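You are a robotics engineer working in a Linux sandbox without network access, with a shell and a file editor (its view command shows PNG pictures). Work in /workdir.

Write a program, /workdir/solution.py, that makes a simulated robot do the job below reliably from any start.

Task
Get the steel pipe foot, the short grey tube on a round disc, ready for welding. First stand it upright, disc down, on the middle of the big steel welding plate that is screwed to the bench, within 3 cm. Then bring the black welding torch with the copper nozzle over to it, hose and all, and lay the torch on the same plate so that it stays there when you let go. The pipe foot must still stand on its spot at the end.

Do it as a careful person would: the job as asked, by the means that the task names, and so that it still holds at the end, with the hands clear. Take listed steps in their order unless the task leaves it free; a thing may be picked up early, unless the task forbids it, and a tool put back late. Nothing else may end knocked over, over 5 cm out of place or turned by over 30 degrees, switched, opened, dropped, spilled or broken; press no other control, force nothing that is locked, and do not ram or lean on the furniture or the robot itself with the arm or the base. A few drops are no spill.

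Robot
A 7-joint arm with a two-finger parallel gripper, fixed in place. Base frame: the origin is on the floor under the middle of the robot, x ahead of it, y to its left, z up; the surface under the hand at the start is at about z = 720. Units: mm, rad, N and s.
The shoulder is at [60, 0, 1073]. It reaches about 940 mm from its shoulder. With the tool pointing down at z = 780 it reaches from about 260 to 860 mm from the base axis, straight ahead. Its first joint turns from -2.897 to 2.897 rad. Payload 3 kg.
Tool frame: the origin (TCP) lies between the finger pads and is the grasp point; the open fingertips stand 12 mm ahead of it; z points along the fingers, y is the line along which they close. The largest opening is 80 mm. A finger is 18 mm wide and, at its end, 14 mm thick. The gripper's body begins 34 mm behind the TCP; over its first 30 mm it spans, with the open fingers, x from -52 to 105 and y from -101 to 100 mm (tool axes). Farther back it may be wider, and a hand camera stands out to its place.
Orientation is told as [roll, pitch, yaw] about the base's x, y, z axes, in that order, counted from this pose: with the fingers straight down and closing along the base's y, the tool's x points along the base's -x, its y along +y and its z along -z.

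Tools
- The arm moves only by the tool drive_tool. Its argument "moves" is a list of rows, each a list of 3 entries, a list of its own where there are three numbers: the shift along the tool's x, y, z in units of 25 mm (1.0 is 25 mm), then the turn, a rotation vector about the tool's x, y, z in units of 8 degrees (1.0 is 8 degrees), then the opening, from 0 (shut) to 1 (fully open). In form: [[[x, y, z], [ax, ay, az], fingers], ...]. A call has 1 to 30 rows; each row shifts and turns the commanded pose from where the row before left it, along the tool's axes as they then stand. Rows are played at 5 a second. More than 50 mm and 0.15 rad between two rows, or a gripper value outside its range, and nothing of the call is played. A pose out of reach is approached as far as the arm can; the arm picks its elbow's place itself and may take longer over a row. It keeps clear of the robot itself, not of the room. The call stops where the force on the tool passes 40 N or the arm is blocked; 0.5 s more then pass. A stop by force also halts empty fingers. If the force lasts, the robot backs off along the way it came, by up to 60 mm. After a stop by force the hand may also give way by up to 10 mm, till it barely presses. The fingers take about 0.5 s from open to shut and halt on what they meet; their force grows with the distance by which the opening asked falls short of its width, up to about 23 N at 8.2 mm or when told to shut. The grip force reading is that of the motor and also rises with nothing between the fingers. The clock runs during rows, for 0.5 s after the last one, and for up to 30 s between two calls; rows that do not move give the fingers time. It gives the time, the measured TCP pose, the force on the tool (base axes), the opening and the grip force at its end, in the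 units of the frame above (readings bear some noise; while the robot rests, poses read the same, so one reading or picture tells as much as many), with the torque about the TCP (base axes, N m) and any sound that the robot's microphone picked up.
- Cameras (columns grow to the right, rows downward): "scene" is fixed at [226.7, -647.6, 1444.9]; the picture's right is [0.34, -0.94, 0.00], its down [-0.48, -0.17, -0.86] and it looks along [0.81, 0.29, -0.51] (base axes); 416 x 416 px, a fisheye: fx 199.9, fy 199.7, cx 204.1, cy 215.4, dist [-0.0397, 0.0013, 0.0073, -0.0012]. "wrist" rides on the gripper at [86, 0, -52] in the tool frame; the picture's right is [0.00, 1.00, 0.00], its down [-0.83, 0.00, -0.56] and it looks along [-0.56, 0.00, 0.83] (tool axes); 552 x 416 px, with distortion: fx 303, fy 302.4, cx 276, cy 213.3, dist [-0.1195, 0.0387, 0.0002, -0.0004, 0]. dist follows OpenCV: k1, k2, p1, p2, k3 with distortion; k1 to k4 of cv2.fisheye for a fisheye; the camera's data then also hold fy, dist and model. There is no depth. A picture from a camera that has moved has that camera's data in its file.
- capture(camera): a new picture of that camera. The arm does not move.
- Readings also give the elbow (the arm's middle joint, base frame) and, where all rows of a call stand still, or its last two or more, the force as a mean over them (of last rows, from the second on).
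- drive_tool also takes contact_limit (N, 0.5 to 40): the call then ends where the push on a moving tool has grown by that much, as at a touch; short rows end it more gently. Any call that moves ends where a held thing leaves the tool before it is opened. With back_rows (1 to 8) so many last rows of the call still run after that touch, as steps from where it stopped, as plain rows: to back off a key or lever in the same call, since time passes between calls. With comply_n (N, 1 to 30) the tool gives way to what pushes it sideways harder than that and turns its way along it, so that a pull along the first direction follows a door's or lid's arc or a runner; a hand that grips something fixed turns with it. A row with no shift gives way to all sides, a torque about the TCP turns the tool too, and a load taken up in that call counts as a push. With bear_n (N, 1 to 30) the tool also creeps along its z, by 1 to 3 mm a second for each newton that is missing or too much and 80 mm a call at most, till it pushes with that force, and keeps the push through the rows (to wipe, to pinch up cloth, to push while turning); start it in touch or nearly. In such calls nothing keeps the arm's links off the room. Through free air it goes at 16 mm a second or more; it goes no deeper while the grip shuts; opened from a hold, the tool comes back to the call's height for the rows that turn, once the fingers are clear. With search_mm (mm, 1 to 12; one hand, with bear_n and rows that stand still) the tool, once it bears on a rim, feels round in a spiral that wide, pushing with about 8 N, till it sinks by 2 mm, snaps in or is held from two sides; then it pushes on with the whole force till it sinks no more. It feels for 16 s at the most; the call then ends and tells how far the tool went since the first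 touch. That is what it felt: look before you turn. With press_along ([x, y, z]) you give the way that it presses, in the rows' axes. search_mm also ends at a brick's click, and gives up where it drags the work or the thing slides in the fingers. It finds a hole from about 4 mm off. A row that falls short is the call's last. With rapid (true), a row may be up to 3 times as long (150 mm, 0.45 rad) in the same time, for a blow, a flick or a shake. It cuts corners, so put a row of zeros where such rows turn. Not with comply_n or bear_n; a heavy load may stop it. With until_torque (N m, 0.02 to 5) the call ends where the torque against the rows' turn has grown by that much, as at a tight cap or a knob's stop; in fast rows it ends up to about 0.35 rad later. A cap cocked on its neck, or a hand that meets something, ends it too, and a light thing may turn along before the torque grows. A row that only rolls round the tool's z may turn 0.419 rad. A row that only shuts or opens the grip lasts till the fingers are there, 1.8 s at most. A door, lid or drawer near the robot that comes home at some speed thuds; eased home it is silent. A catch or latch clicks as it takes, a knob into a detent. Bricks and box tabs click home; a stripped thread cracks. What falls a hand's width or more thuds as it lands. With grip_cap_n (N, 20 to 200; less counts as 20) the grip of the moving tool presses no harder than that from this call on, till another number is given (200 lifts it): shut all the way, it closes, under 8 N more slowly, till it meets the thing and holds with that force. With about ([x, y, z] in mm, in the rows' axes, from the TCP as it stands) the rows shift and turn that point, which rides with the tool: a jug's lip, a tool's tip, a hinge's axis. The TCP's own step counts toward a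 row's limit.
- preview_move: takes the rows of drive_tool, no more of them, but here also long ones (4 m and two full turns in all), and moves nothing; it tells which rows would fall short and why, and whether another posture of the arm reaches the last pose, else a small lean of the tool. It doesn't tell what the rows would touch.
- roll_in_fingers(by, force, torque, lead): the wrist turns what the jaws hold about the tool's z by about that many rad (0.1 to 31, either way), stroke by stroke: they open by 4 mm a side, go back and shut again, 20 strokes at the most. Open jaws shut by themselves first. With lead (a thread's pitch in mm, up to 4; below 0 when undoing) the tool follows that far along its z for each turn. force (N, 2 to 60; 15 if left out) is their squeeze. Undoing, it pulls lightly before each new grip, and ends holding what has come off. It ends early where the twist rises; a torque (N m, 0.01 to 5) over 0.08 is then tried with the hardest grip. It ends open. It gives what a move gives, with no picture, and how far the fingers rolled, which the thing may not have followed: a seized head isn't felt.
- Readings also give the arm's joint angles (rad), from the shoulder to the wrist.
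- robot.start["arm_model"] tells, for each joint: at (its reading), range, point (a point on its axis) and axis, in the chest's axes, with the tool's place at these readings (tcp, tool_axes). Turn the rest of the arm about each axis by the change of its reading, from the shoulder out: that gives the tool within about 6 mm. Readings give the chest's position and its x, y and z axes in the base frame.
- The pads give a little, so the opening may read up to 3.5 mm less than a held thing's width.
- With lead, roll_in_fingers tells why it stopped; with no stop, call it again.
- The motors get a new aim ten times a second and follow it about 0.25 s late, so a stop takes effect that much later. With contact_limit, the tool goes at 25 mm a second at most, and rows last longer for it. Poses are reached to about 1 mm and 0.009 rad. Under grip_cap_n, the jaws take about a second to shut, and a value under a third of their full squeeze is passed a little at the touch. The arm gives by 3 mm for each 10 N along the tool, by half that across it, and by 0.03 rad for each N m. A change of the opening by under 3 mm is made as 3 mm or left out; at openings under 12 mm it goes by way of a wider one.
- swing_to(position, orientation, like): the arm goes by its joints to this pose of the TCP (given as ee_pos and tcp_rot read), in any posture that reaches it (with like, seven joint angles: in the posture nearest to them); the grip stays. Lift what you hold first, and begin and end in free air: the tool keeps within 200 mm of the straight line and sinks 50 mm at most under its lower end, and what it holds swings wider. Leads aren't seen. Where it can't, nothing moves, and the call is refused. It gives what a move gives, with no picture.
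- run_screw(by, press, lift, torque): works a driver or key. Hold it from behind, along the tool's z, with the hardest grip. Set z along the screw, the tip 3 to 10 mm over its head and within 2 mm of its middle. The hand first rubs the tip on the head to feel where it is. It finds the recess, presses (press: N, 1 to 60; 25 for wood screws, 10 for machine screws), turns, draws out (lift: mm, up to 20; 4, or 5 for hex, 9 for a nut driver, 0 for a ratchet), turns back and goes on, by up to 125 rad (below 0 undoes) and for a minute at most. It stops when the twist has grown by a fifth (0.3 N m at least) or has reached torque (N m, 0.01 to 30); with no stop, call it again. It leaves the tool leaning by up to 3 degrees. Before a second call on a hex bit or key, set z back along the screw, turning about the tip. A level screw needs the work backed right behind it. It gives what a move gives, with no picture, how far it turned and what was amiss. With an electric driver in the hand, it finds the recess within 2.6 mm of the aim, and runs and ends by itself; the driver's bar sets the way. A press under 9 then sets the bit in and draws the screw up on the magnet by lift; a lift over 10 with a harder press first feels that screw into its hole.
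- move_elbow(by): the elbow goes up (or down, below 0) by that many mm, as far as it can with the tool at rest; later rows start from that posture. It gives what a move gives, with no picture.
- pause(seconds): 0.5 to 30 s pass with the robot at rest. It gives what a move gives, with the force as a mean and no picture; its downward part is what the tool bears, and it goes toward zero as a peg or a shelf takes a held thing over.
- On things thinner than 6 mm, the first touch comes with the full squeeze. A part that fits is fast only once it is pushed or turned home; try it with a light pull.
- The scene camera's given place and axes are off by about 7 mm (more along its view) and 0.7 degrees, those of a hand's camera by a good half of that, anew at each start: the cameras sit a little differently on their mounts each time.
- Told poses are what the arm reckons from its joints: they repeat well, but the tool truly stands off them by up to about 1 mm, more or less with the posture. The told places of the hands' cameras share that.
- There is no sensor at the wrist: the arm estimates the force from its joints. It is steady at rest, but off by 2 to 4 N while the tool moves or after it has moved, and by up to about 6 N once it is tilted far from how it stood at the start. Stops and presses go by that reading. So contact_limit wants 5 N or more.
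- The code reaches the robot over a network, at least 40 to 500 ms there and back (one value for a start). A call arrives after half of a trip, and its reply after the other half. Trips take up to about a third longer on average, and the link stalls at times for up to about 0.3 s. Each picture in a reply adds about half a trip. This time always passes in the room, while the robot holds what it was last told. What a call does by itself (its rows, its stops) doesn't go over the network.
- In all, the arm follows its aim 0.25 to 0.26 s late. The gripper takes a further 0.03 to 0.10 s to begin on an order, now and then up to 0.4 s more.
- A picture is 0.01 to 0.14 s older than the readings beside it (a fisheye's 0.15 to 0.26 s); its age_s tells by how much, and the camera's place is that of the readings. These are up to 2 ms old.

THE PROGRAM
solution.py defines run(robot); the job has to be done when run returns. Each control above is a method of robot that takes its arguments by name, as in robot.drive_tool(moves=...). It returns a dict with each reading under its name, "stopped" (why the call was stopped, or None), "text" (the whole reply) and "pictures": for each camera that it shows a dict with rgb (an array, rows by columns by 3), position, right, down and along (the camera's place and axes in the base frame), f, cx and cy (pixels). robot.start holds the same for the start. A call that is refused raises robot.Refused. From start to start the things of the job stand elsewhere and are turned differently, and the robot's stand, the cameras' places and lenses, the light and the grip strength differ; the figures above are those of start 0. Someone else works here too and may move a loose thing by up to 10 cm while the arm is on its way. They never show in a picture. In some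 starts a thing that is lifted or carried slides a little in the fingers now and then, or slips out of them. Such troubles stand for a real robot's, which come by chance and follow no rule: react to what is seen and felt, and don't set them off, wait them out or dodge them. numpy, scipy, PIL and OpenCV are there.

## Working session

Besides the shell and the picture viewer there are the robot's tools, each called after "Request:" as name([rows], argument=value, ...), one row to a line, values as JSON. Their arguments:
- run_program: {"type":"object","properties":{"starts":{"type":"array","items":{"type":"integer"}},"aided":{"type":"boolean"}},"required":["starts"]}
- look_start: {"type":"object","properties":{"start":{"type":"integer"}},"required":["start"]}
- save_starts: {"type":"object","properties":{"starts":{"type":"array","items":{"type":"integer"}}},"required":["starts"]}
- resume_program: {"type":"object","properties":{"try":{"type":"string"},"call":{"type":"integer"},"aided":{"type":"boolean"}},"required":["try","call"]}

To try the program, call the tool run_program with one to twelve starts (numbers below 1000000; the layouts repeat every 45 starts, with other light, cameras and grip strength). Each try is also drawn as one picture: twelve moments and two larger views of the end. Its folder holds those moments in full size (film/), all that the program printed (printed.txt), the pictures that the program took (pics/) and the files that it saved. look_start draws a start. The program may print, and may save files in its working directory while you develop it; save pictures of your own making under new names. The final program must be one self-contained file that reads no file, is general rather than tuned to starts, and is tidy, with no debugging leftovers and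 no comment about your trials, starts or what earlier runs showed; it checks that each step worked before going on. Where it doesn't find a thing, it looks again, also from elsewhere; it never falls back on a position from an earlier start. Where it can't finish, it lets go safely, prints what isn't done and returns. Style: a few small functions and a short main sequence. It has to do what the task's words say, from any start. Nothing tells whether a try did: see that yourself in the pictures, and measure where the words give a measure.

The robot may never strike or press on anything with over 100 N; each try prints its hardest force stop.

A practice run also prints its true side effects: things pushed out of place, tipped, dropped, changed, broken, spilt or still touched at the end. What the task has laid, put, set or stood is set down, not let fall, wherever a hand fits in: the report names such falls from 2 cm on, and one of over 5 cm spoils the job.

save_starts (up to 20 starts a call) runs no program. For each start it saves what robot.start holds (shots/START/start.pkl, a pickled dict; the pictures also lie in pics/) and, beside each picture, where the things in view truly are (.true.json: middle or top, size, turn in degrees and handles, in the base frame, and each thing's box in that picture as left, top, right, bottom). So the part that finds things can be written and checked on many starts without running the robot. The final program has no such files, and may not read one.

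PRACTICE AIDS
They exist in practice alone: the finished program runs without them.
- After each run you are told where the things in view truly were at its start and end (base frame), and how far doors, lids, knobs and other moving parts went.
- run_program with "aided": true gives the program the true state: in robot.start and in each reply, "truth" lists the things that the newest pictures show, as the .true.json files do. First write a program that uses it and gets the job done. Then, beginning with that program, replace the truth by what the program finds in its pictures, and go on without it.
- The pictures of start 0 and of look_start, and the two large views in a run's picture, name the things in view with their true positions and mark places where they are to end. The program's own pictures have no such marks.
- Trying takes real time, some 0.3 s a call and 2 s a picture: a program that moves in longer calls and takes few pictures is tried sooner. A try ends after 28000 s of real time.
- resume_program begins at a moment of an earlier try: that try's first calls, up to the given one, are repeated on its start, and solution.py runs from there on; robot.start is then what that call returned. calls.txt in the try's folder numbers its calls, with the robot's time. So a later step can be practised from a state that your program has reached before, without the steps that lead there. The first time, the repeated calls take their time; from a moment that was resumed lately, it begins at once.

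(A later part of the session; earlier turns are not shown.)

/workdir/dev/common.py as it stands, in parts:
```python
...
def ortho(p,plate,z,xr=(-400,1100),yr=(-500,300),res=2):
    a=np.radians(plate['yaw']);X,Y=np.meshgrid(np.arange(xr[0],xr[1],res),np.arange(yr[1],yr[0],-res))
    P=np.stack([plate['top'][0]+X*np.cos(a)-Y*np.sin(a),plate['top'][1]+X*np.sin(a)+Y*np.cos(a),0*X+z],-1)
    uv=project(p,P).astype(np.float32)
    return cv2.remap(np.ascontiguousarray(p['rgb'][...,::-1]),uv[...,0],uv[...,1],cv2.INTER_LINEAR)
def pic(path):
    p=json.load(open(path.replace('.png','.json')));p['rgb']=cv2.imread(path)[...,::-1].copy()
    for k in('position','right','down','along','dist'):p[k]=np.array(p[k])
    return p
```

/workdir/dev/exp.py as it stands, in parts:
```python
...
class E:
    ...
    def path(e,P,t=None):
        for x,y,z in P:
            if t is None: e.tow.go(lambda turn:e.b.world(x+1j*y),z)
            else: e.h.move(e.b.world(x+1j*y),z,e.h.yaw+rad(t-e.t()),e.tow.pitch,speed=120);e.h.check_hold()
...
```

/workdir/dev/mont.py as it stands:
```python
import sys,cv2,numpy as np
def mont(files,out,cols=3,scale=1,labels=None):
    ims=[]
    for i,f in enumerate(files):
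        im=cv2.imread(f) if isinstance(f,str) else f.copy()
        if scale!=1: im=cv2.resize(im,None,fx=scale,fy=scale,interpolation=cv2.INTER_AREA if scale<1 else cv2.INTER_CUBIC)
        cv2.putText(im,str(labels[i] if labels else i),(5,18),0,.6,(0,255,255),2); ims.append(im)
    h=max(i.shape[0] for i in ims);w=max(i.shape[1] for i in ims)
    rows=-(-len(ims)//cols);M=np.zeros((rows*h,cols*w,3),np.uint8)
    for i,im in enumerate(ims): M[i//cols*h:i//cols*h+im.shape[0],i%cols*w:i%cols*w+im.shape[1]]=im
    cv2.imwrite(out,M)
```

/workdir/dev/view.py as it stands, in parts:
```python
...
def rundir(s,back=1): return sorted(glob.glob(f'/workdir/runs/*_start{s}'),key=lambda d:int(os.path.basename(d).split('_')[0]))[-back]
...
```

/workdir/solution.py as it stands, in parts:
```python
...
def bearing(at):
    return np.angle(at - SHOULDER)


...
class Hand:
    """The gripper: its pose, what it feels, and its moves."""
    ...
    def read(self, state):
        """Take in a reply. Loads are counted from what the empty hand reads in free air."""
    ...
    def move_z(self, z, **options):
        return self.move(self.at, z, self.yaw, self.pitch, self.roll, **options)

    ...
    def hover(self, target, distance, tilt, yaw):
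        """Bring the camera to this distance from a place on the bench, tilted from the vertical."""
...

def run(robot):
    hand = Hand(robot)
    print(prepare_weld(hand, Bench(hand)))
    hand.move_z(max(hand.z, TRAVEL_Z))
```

View /workdir/dev/t.png

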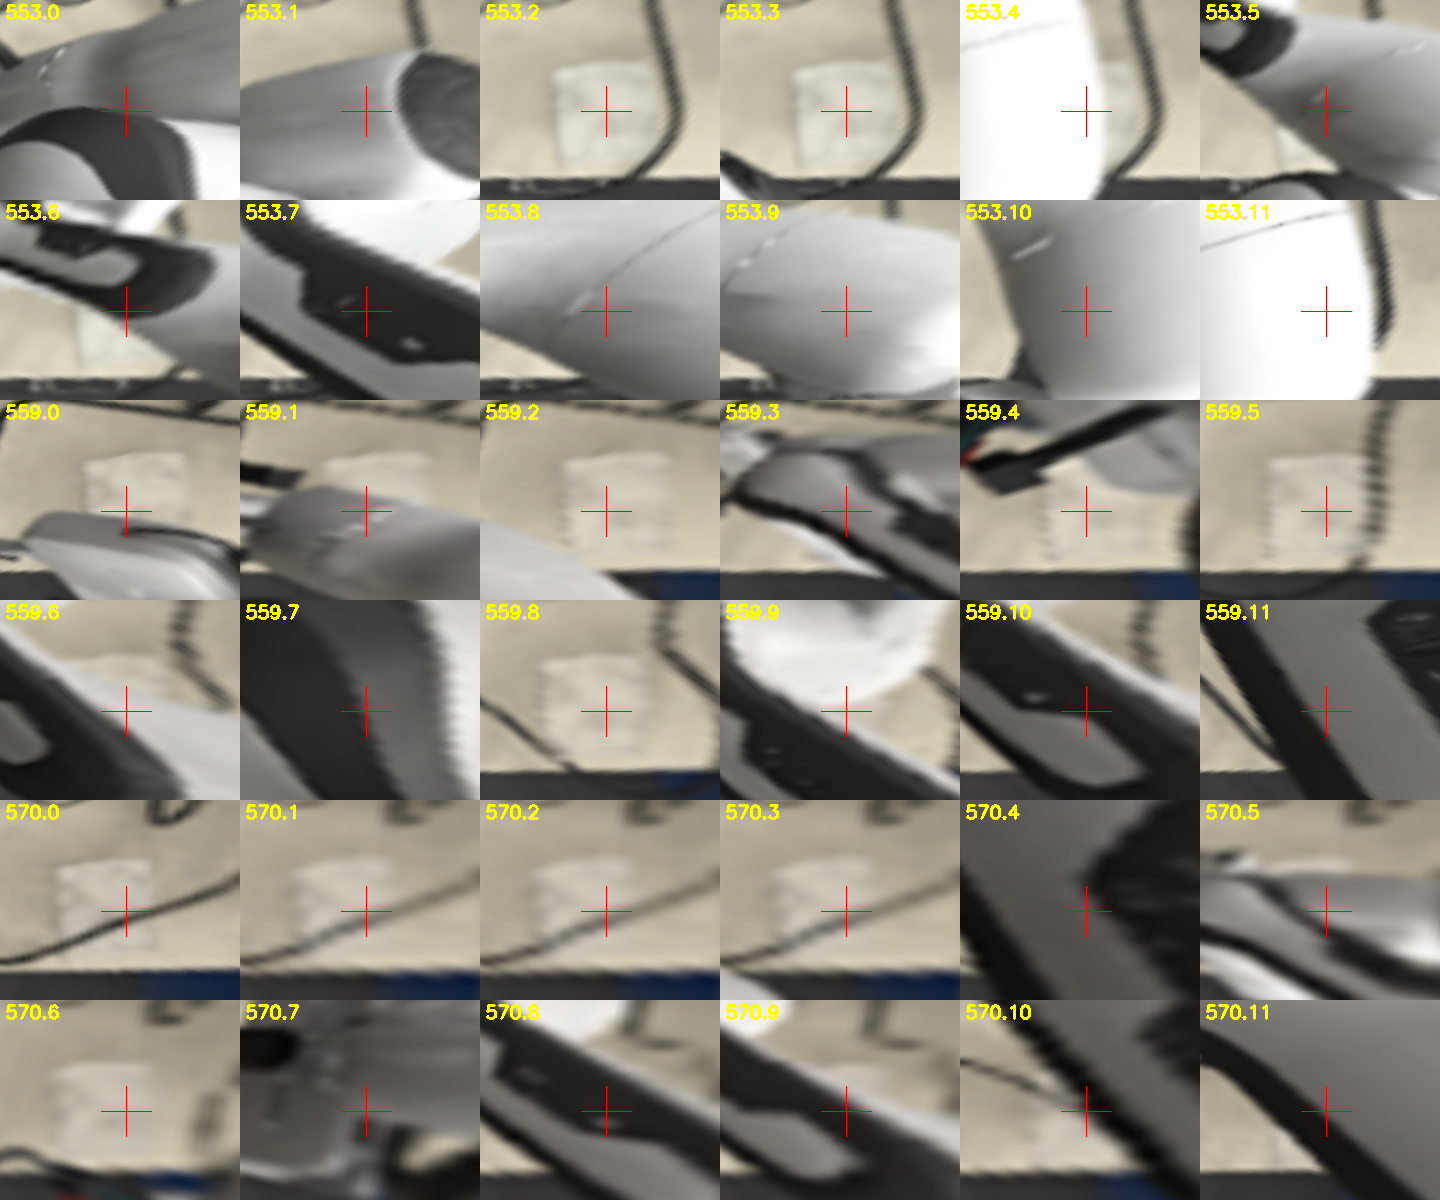

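View /workdir/runs/063_start546/film.png

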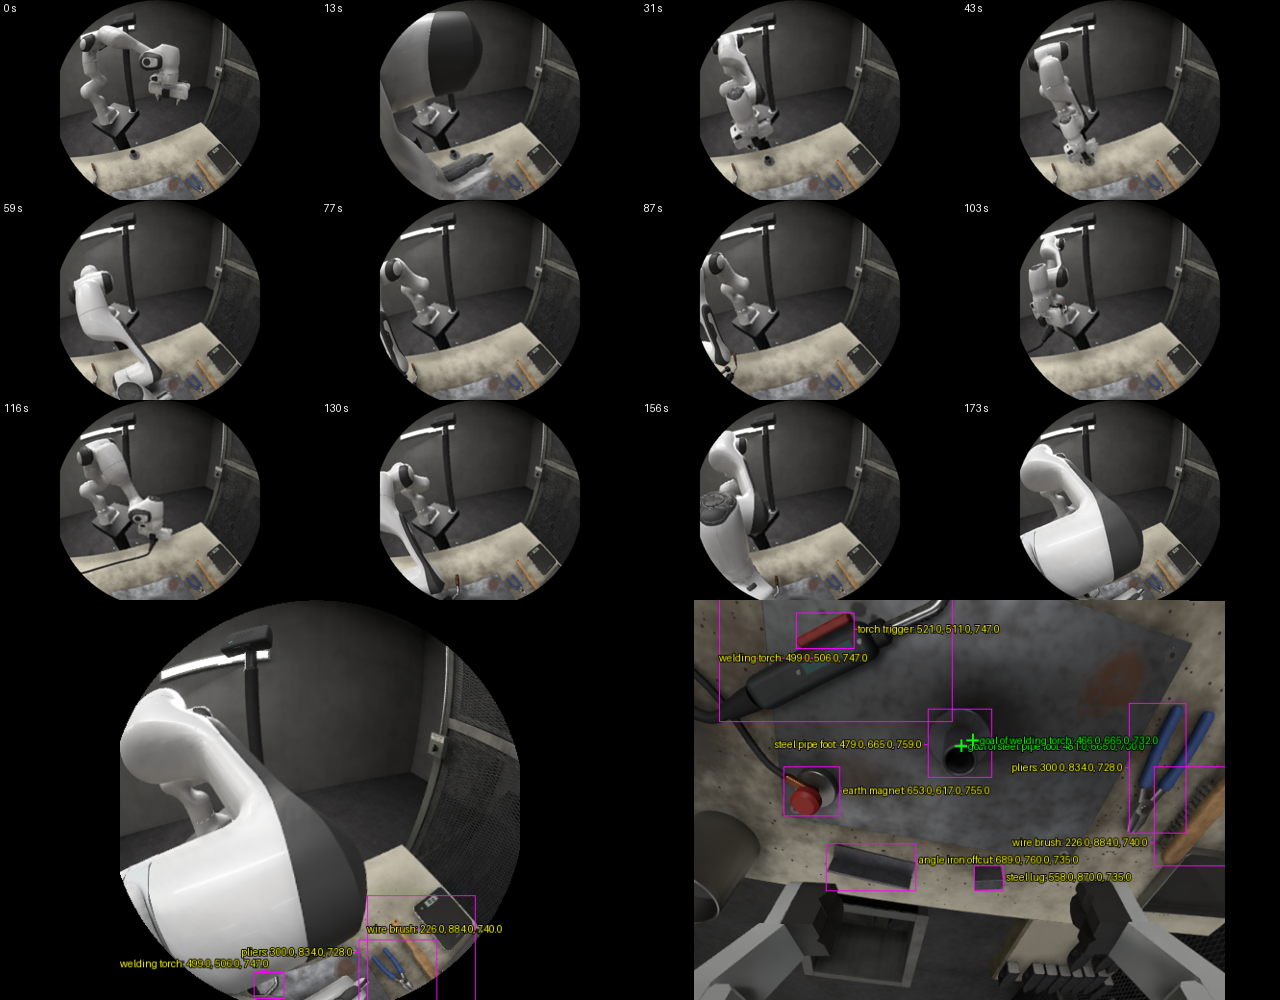

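View /workdir/runs/063_start565/film.png

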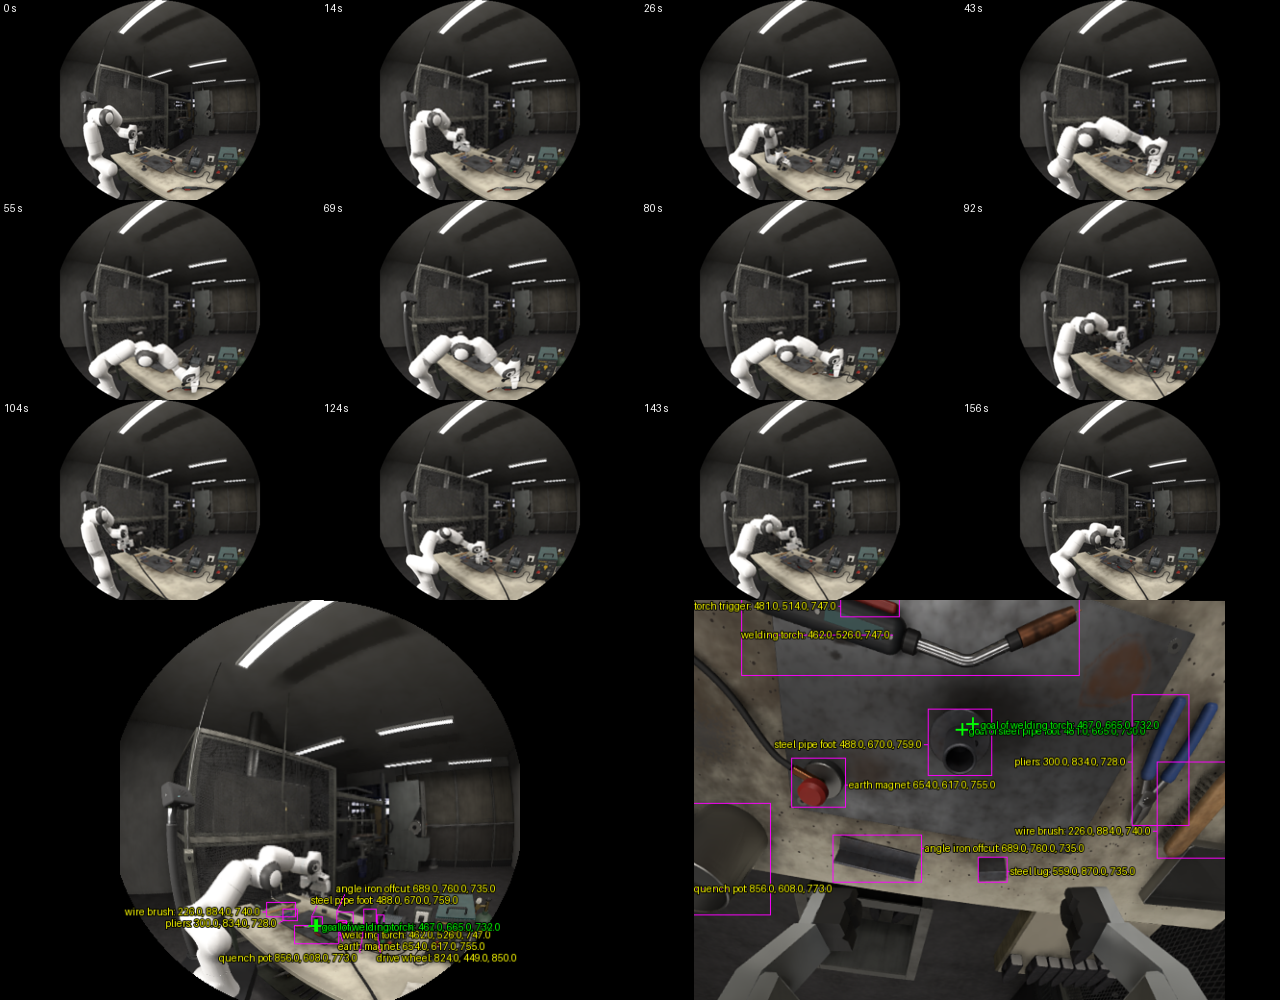

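```bash
cd /workdir/dev; cat final; cat build; cat p2_rag.py | grep -n -i -A25 "def .*rag" | head -120; cat ragshow.py; grep -l -i "rag" /workdir/shots/*/pics/*.true.json 2>/dev/null | wc -l; ls /workdir/shots | wc -l; tail -3 /workdir/runs/063_start546/calls.txt | cut -c1-250; for s in 546 553 559 565 570; do tail -1 /workdir/runs/063_start$s/calls.txt | cut -c1-100; done; cat common.py | head -60
```

```text
#!/bin/bash
cd /workdir/dev; cat p1_vision.py p2_motion.py | grep -v '^ *log(' | sed 's/except self.robot.Refused as e:/except self.robot.Refused:/;s/except Missed as trouble:/except Missed as trouble:/' > ../solution.py; python3 -c "import ast;ast.parse(open('/workdir/solution.py').read())"; grep -c 'log(' ../solution.py; wc -l ../solution.py
#!/bin/bash
cd /workdir/dev; cat p1_vision.py p2_motion.py p3_dev.py > ../solution.py; python3 -c "import ast;ast.parse(open('/workdir/solution.py').read())"
507:def rag_turn(bench, rag):
508-    """The least turn that sets the square rag as it first lay."""
509-    return wrap(4 * (bench.rag.turn - rag.turn)) / 4
510-
511-
512:def stray_rag(bench):
513-    """The rag, if the hose has dragged it out of its place."""
514-    rag = bench.rag and bench.locate(RAG, bench.rag)
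515-    log("ragat", *([(rag.at - bench.rag.at) / bench.axis, np.degrees(rag_turn(bench, rag)), rag.score] if rag else []))
516-    return rag if rag and (abs(rag.at - bench.rag.at) > 45 or abs(rag_turn(bench, rag)) > 0.45) else None
517-
518-
519-def wipe(hand, start, end, turn):
520-    """Press both open fingertips lightly on the bench, and slide them from start to end with this turn."""
521-    lean = np.radians(np.interp(max(abs(start - SHOULDER), abs(end - SHOULDER)), [720, 830], [0, 23]))
522-    yaw = bearing(start) - turn / 2
523-    hand.move(start - 12 * lean * unit(yaw), 900, yaw, -lean)
524-    if hand.move_z(BENCH_Z + 45, contact_limit=12):
525-        hand.move_z(BENCH_Z, speed=14, contact_limit=6)
526-    log("touch", hand.z, hand.burden)
527-    if hand.z < BENCH_Z + 23:
528-        hand.move(end - 12 * lean * unit(yaw + turn), hand.z, yaw + turn, -lean, speed=25, bear_n=10)
529-    hand.move_z(900)
530-
531-
532:def slide_back(hand, bench, rag):
533-    """Slide the rag most of the way back, by a spot that is clear of the hose; False if none is in reach."""
534-    turn = rag_turn(bench, rag)
535-    spots = rings(0, 20, 40, 60, 75)
536-    starts, ends = rag.at + spots, 0.8 * bench.rag.at + 0.2 * rag.at + spots * unit(turn)
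537-    tips = np.add.outer([-47j, 47j], rings(0, 12, 22)).ravel() * unit(bearing(rag.at) - turn / 2)
538-    cloth = top_view(bench.latest, "pale", starts[:, None] + tips, BENCH_Z + 4).mean(1)
539-    reach = np.maximum(abs(starts - SHOULDER), abs(ends - SHOULDER))
540-    merit = cloth * (reach < RAG_REACH) - abs(spots) / 3000
541-    choice = merit.argmax()
542-    log("slide", spots[choice] / bench.axis, (ends - starts)[choice] / bench.axis, reach[choice], float(cloth[choice]), reach.min())
543-    if merit[choice] > 0.6:
544-        wipe(hand, starts[choice], ends[choice], turn)
545-    return merit[choice] > 0.6
546-
547-
548-# ---------------------------------------------------------------- the job
549-
550-def prepare_weld(hand, bench):
551-    """Do the steps in their order, and tell how far they got."""
552-    if not bench.find_plate():
553-        return "Not done: the welding plate was not found; foot and torch are untouched."
554-    bench.rag = bench.locate(RAG, None)
555-    for _ in range(2):
556-        if not stand_foot(hand, bench):
557-            return "Not done: the pipe foot does not stand on the plate's middle, so the torch was not laid beside it."
from view import *
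import hooks
ims=[];L=[]
for s in sys.argv[1:]:
    S=[x for x in shots(rundir(s)) if x['cam']=='wrist'];P=dict([x for x in S if 'welding plate' in x['truth']][-1]['truth']['welding plate']);a=np.radians(P['yaw'])
    R=[x for x in S if x['tag']!='rag' and 1215<x['meta']['position'][2]<1231]
    for x in R[:8]:
        o=ortho(pic(x['file']),P,722,(560,1160),(-490,0),2.4);cv2.rectangle(o,(int(212/2.4),int(192/2.4)),(int(412/2.4),int(392/2.4)),(0,0,255),1);ims.append(o);L.append(s)
mont(ims,'t.png',6,1,L)
0
71
97 170.7 s drive_tool
98 171.1 s capture
99 172.4 s drive_tool
99 172.4 s drive_tool
75 125.9 s drive_tool
161 279.2 s drive_tool
105 155.7 s drive_tool
75 131.8 s drive_tool
import pickle,json,os,numpy as np,cv2
from mont import mont
def load(s):
    d=pickle.load(open(f'/workdir/shots/{s}/start.pkl','rb'));T={}
    for c in('scene','wrist'):
        for t in json.load(open(f'/workdir/shots/{s}/pics/000_{c}.true.json'))['things']: T[t['name']]=t
    return d,T
def project(p,P):
    R=np.array([p['right'],p['down'],p['along']]);q=(P-np.array(p['position']))@R.T
    z=np.maximum(q[...,2],1e-6);x=q[...,0]/z;y=q[...,1]/z;k=p['dist']
    if p['model']=='fisheye':
        r=np.hypot(q[...,0],q[...,1])+1e-9;t=np.arctan2(r,q[...,2]);td=t*(1+k[0]*t**2+k[1]*t**4+k[2]*t**6+k[3]*t**8)
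        x=q[...,0]/r*td;y=q[...,1]/r*td;ok=t<1.15
    else:
        r2=x*x+y*y;g=1+k[0]*r2+k[1]*r2**2+k[4]*r2**3;ok=(q[...,2]>0)&(r2<2)
        x,y=x*g+2*k[2]*x*y+k[3]*(r2+2*x*x),y*g+k[2]*(r2+2*y*y)+2*k[3]*x*y
    uv=np.stack([p['f']*x+p['cx'],p['fy']*y+p['cy']],-1);uv[~ok]=-99
    return uv
def ortho(p,plate,z,xr=(-400,1100),yr=(-500,300),res=2):
    a=np.radians(plate['yaw']);X,Y=np.meshgrid(np.arange(xr[0],xr[1],res),np.arange(yr[1],yr[0],-res))
    P=np.stack([plate['top'][0]+X*np.cos(a)-Y*np.sin(a),plate['top'][1]+X*np.sin(a)+Y*np.cos(a),0*X+z],-1)
    uv=project(p,P).astype(np.float32)
    return cv2.remap(np.ascontiguousarray(p['rgb'][...,::-1]),uv[...,0],uv[...,1],cv2.INTER_LINEAR)
def pic(path):
    p=json.load(open(path.replace('.png','.json')));p['rgb']=cv2.imread(path)[...,::-1].copy()
    for k in('position','right','down','along','dist'):p[k]=np.array(p[k])
    return p
```

```bash
cd /workdir/dev; python3 - <<'E'
src=open('final_055.py').read()
src=src[:src.index('def run(robot):')]+'''def run(robot):
    hand = Hand(robot)
    hand.move_z(1100)
    for target in (900 - 170j, 880 - 60j):
        hand.hover(target, 620, np.radians(28), bearing(target))
        robot.capture(camera="wrist")
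'''
open('/workdir/solution.py','w').write(src)
E
tail -8 ../solution.py
```

```text
def run(robot):
    hand = Hand(robot)
    hand.move_z(1100)
    for target in (900 - 170j, 880 - 60j):
        hand.hover(target, 620, np.radians(28), bearing(target))
        robot.capture(camera="wrist")
```

Request:
resume_program(try="063_start546", call=99)

```text
start 546: the program ran to its end; ended at 179 s after 5 calls; force stops 0; side effects: none; picture: runs/064_start546/film.png
truly, at the start (base frame, mm): steel pipe foot middle [216.0, 413.0, 747.0], turned -35.0 degrees; welding plate top [466.0, 665.0, 732.0], turned -45.0 degrees; welding torch middle [576.0, 284.0, 735.0], turned 18.0 degrees
truly, at the end (base frame, mm): steel pipe foot middle [479.0, 665.0, 759.0], turned -44.0 degrees; welding plate top [466.0, 665.0, 732.0], turned -45.0 degrees; welding torch middle [499.0, 506.0, 747.0], turned -11.0 degrees
truly, parts that move: torch trigger slides from 0 (shut) to 5 (open) mm: -0 at the start, -0 to -0 on the way, -0 at the end; bench grinder start button slides from 0 (shut) to 5 (open) mm: -0 at the start, -0 to -0 on the way, -0 at the end; bench grinder stop button slides from 0 (shut) to 5 (open) mm: -0 at the start, -0 to -0 on the way, -0 at the end; bench scale tare button slides from 0 (shut) to 2 (open) mm: -0 at the start, -0 to -0 on the way, -0 at the end
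```

Request:
resume_program(try="063_start553", call=75)

```text
start 553: the program ran to its end; ended at 132 s after 5 calls; force stops 0; side effects: none; picture: runs/065_start553/film.png
truly, at the start (base frame, mm): steel pipe foot middle [332.0, 333.0, 747.0], turned -171.0 degrees; welding plate top [502.0, 700.0, 732.0], turned -45.0 degrees; welding torch middle [825.0, 268.0, 735.0], turned 146.0 degrees
truly, at the end (base frame, mm): steel pipe foot middle [506.0, 701.0, 759.0], turned -164.0 degrees; welding plate top [502.0, 700.0, 732.0], turned -45.0 degrees; welding torch middle [547.0, 600.0, 747.0], turned -144.0 degrees
truly, parts that move: drive wheel turns from 0 (shut) to 360 (open) degrees: 0 at the start, 0 to 0 on the way, 0 at the end; torch trigger slides from 0 (shut) to 5 (open) mm: -0 at the start, -0 to -0 on the way, -0 at the end; bench grinder start button slides from 0 (shut) to 5 (open) mm: -0 at the start, -0 to -0 on the way, -0 at the end; bench grinder stop button slides from 0 (shut) to 5 (open) mm: -0 at the start, -0 to -0 on the way, -0 at the end; welder power switch turns from 0 (shut) to 90 (open) degrees: 90 at the start, 90 to 90 on the way, 90 at the end; current dial turns from -60 (shut) to 60 (open) degrees: 0 at the start, 0 to 0 on the way, 0 at the end
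```

Request:
resume_program(try="063_start559", call=161)

```text
start 559: the program ran to its end; ended at 282 s after 5 calls; force stops 0; side effects: none; picture: runs/066_start559/film.png
truly, at the start (base frame, mm): steel pipe foot middle [573.0, 347.0, 747.0], turned 126.0 degrees; welding plate top [537.0, 665.0, 732.0], turned -45.0 degrees; welding torch middle [706.0, 99.0, 735.0], turned 11.0 degrees; torch trigger middle [725.0, 112.0, 735.0], slid to -0.0 (shut 0.0, open 5.0)
truly, at the end (base frame, mm): steel pipe foot middle [545.0, 665.0, 759.0], turned 145.0 degrees; welding plate top [537.0, 665.0, 732.0], turned -45.0 degrees; welding torch middle [554.0, 532.0, 747.0], turned -35.0 degrees
truly, parts that move: torch trigger slides from 0 (shut) to 5 (open) mm: -0 at the start, -0 to -0 on the way, -0 at the end; drive wheel turns from 0 (shut) to 360 (open) degrees: 0 at the start, 0 to 0 on the way, 0 at the end; bench grinder start button slides from 0 (shut) to 5 (open) mm: -0 at the start, -0 to -0 on the way, -0 at the end; bench grinder stop button slides from 0 (shut) to 5 (open) mm: -0 at the start, -0 to -0 on the way, -0 at the end; current dial turns from -60 (shut) to 60 (open) degrees: 0 at the start, 0 to 0 on the way, 0 at the end; trigger mode switch turns from 0 (shut) to 90 (open) degrees: 0 at the start, 0 to 0 on the way, 0 at the end; upper bench drawer slides from 0 (shut) to 360 (open) mm: 0 at the start, 0 to 0 on the way, 0 at the end; bench scale tare button slides from 0 (shut) to 2 (open) mm: -0 at the start, -0 to -0 on the way, -0 at the end
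```

Request:
resume_program(try="063_start565", call=105)

```text
start 565: the program ran to its end; ended at 163 s after 5 calls; force stops 0; side effects: none; picture: runs/067_start565/film.png
truly, at the start (base frame, mm): steel pipe foot middle [304.0, 501.0, 747.0], turned 51.0 degrees; welding plate top [467.0, 665.0, 732.0], turned -45.0 degrees; welding torch middle [679.0, 72.0, 735.0], turned -21.0 degrees
truly, at the end (base frame, mm): steel pipe foot middle [488.0, 670.0, 759.0], turned 44.0 degrees; welding plate top [467.0, 665.0, 732.0], turned -45.0 degrees; welding torch middle [462.0, 526.0, 747.0], turned -53.0 degrees
truly, parts that move: drive wheel turns from 0 (shut) to 360 (open) degrees: 0 at the start, 0 to 0 on the way, 0 at the end; torch trigger slides from 0 (shut) to 5 (open) mm: -0 at the start, -0 to -0 on the way, -0 at the end; bench grinder stop button slides from 0 (shut) to 5 (open) mm: -0 at the start, -0 to -0 on the way, -0 at the end; bench grinder start button slides from 0 (shut) to 5 (open) mm: -0 at the start, -0 to -0 on the way, -0 at the end; welder power switch turns from 0 (shut) to 90 (open) degrees: 90 at the start, 90 to 90 on the way, 90 at the end; current dial turns from -60 (shut) to 60 (open) degrees: 0 at the start, 0 to 0 on the way, 0 at the end; trigger mode switch turns from 0 (shut) to 90 (open) degrees: 0 at the start, 0 to 0 on the way, 0 at the end; upper bench drawer slides from 0 (shut) to 360 (open) mm: 0 at the start, 0 to 0 on the way, 0 at the end
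```

Request:
resume_program(try="063_start570", call=75)

```text
start 570: the program ran to its end; ended at 141 s after 5 calls; force stops 0; side effects: none; picture: runs/068_start570/film.png
truly, at the start (base frame, mm): steel pipe foot middle [385.0, 264.0, 747.0], turned -77.0 degrees; welding plate top [537.0, 594.0, 732.0], turned -45.0 degrees; welding torch middle [660.0, 192.0, 735.0], turned -99.0 degrees; torch trigger middle [666.0, 170.0, 735.0], slid to -0.0 (shut 0.0, open 5.0)
truly, at the end (base frame, mm): steel pipe foot middle [544.0, 595.0, 759.0], turned -65.0 degrees; welding plate top [537.0, 594.0, 732.0], turned -45.0 degrees; welding torch middle [594.0, 521.0, 747.0], turned -86.0 degrees
truly, parts that move: torch trigger slides from 0 (shut) to 5 (open) mm: -0 at the start, -0 to -0 on the way, -0 at the end; drive wheel turns from 0 (shut) to 360 (open) degrees: 0 at the start, 0 to 0 on the way, 0 at the end; bench grinder stop button slides from 0 (shut) to 5 (open) mm: -0 at the start, -0 to -0 on the way, -0 at the end; welder power switch turns from 0 (shut) to 90 (open) degrees: 90 at the start, 90 to 90 on the way, 90 at the end
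```

```bash
cd /workdir/dev; cp final_055.py ../solution.py; cmp ../solution.py /workdir/runs/063_start546/solution.py && echo restored
cat > ragend.py <<'E'
import glob
from view import *
PL={546:(466,665,-45),553:(502,700,-45),559:(537,665,-45),565:(467,665,-45),570:(537,594,-45)}
ims=[];L=[]
key=lambda f:int(os.path.basename(f).split('_')[0])
for s,(x,y,yaw) in PL.items():
    first=sorted(glob.glob(f'/workdir/runs/063_start{s}/pics/*_wrist.png'),key=key)
    last=sorted(glob.glob(rundir(s)+'/pics/*_wrist.png'),key=key)
    for tag,f in (('start a',first[2]),('start b',first[3]),('end a',last[-2]),('end b',last[-1])):
        o=ortho(pic(f),dict(top=(x,y),yaw=yaw),722,(620,1120),(-470,-120),1.4).astype(float)
        m=o.sum(-1)>0
        w=np.median(o[m],0) if m.any() else 1;o=o/w;g=o.mean(-1,keepdims=True);o=np.clip((g+(o-g)*3)*150,0,255).astype(np.uint8).copy()
        for k in np.arange(0,500,50)/1.4: cv2.line(o,(int(k),0),(int(k),250),(0,0,255),1)
        for k in np.arange(0,350,50)/1.4: cv2.line(o,(0,int(k)),(12,int(k)),(0,0,255),1)
        ims.append(o);L.append(f'{s} {tag}')
mont(ims,'t.png',4,1,L)
E
python3 ragend.py
```

```text
restored
```

View /workdir/dev/t.png

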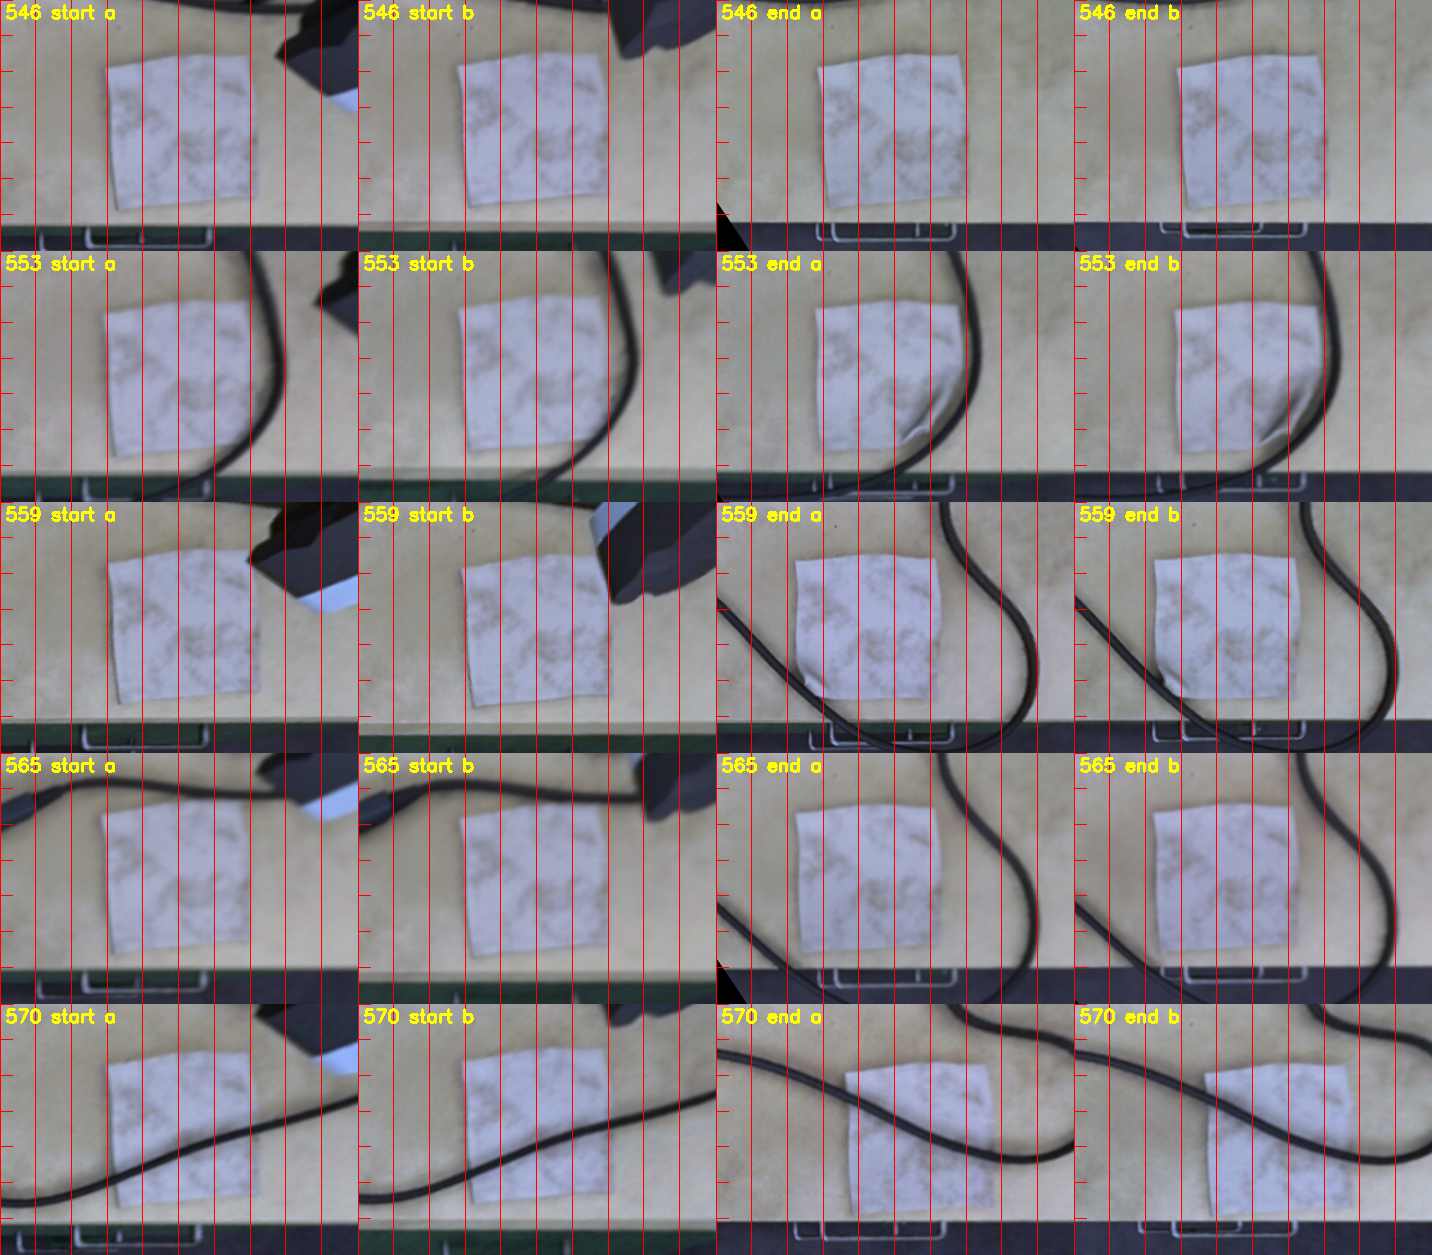

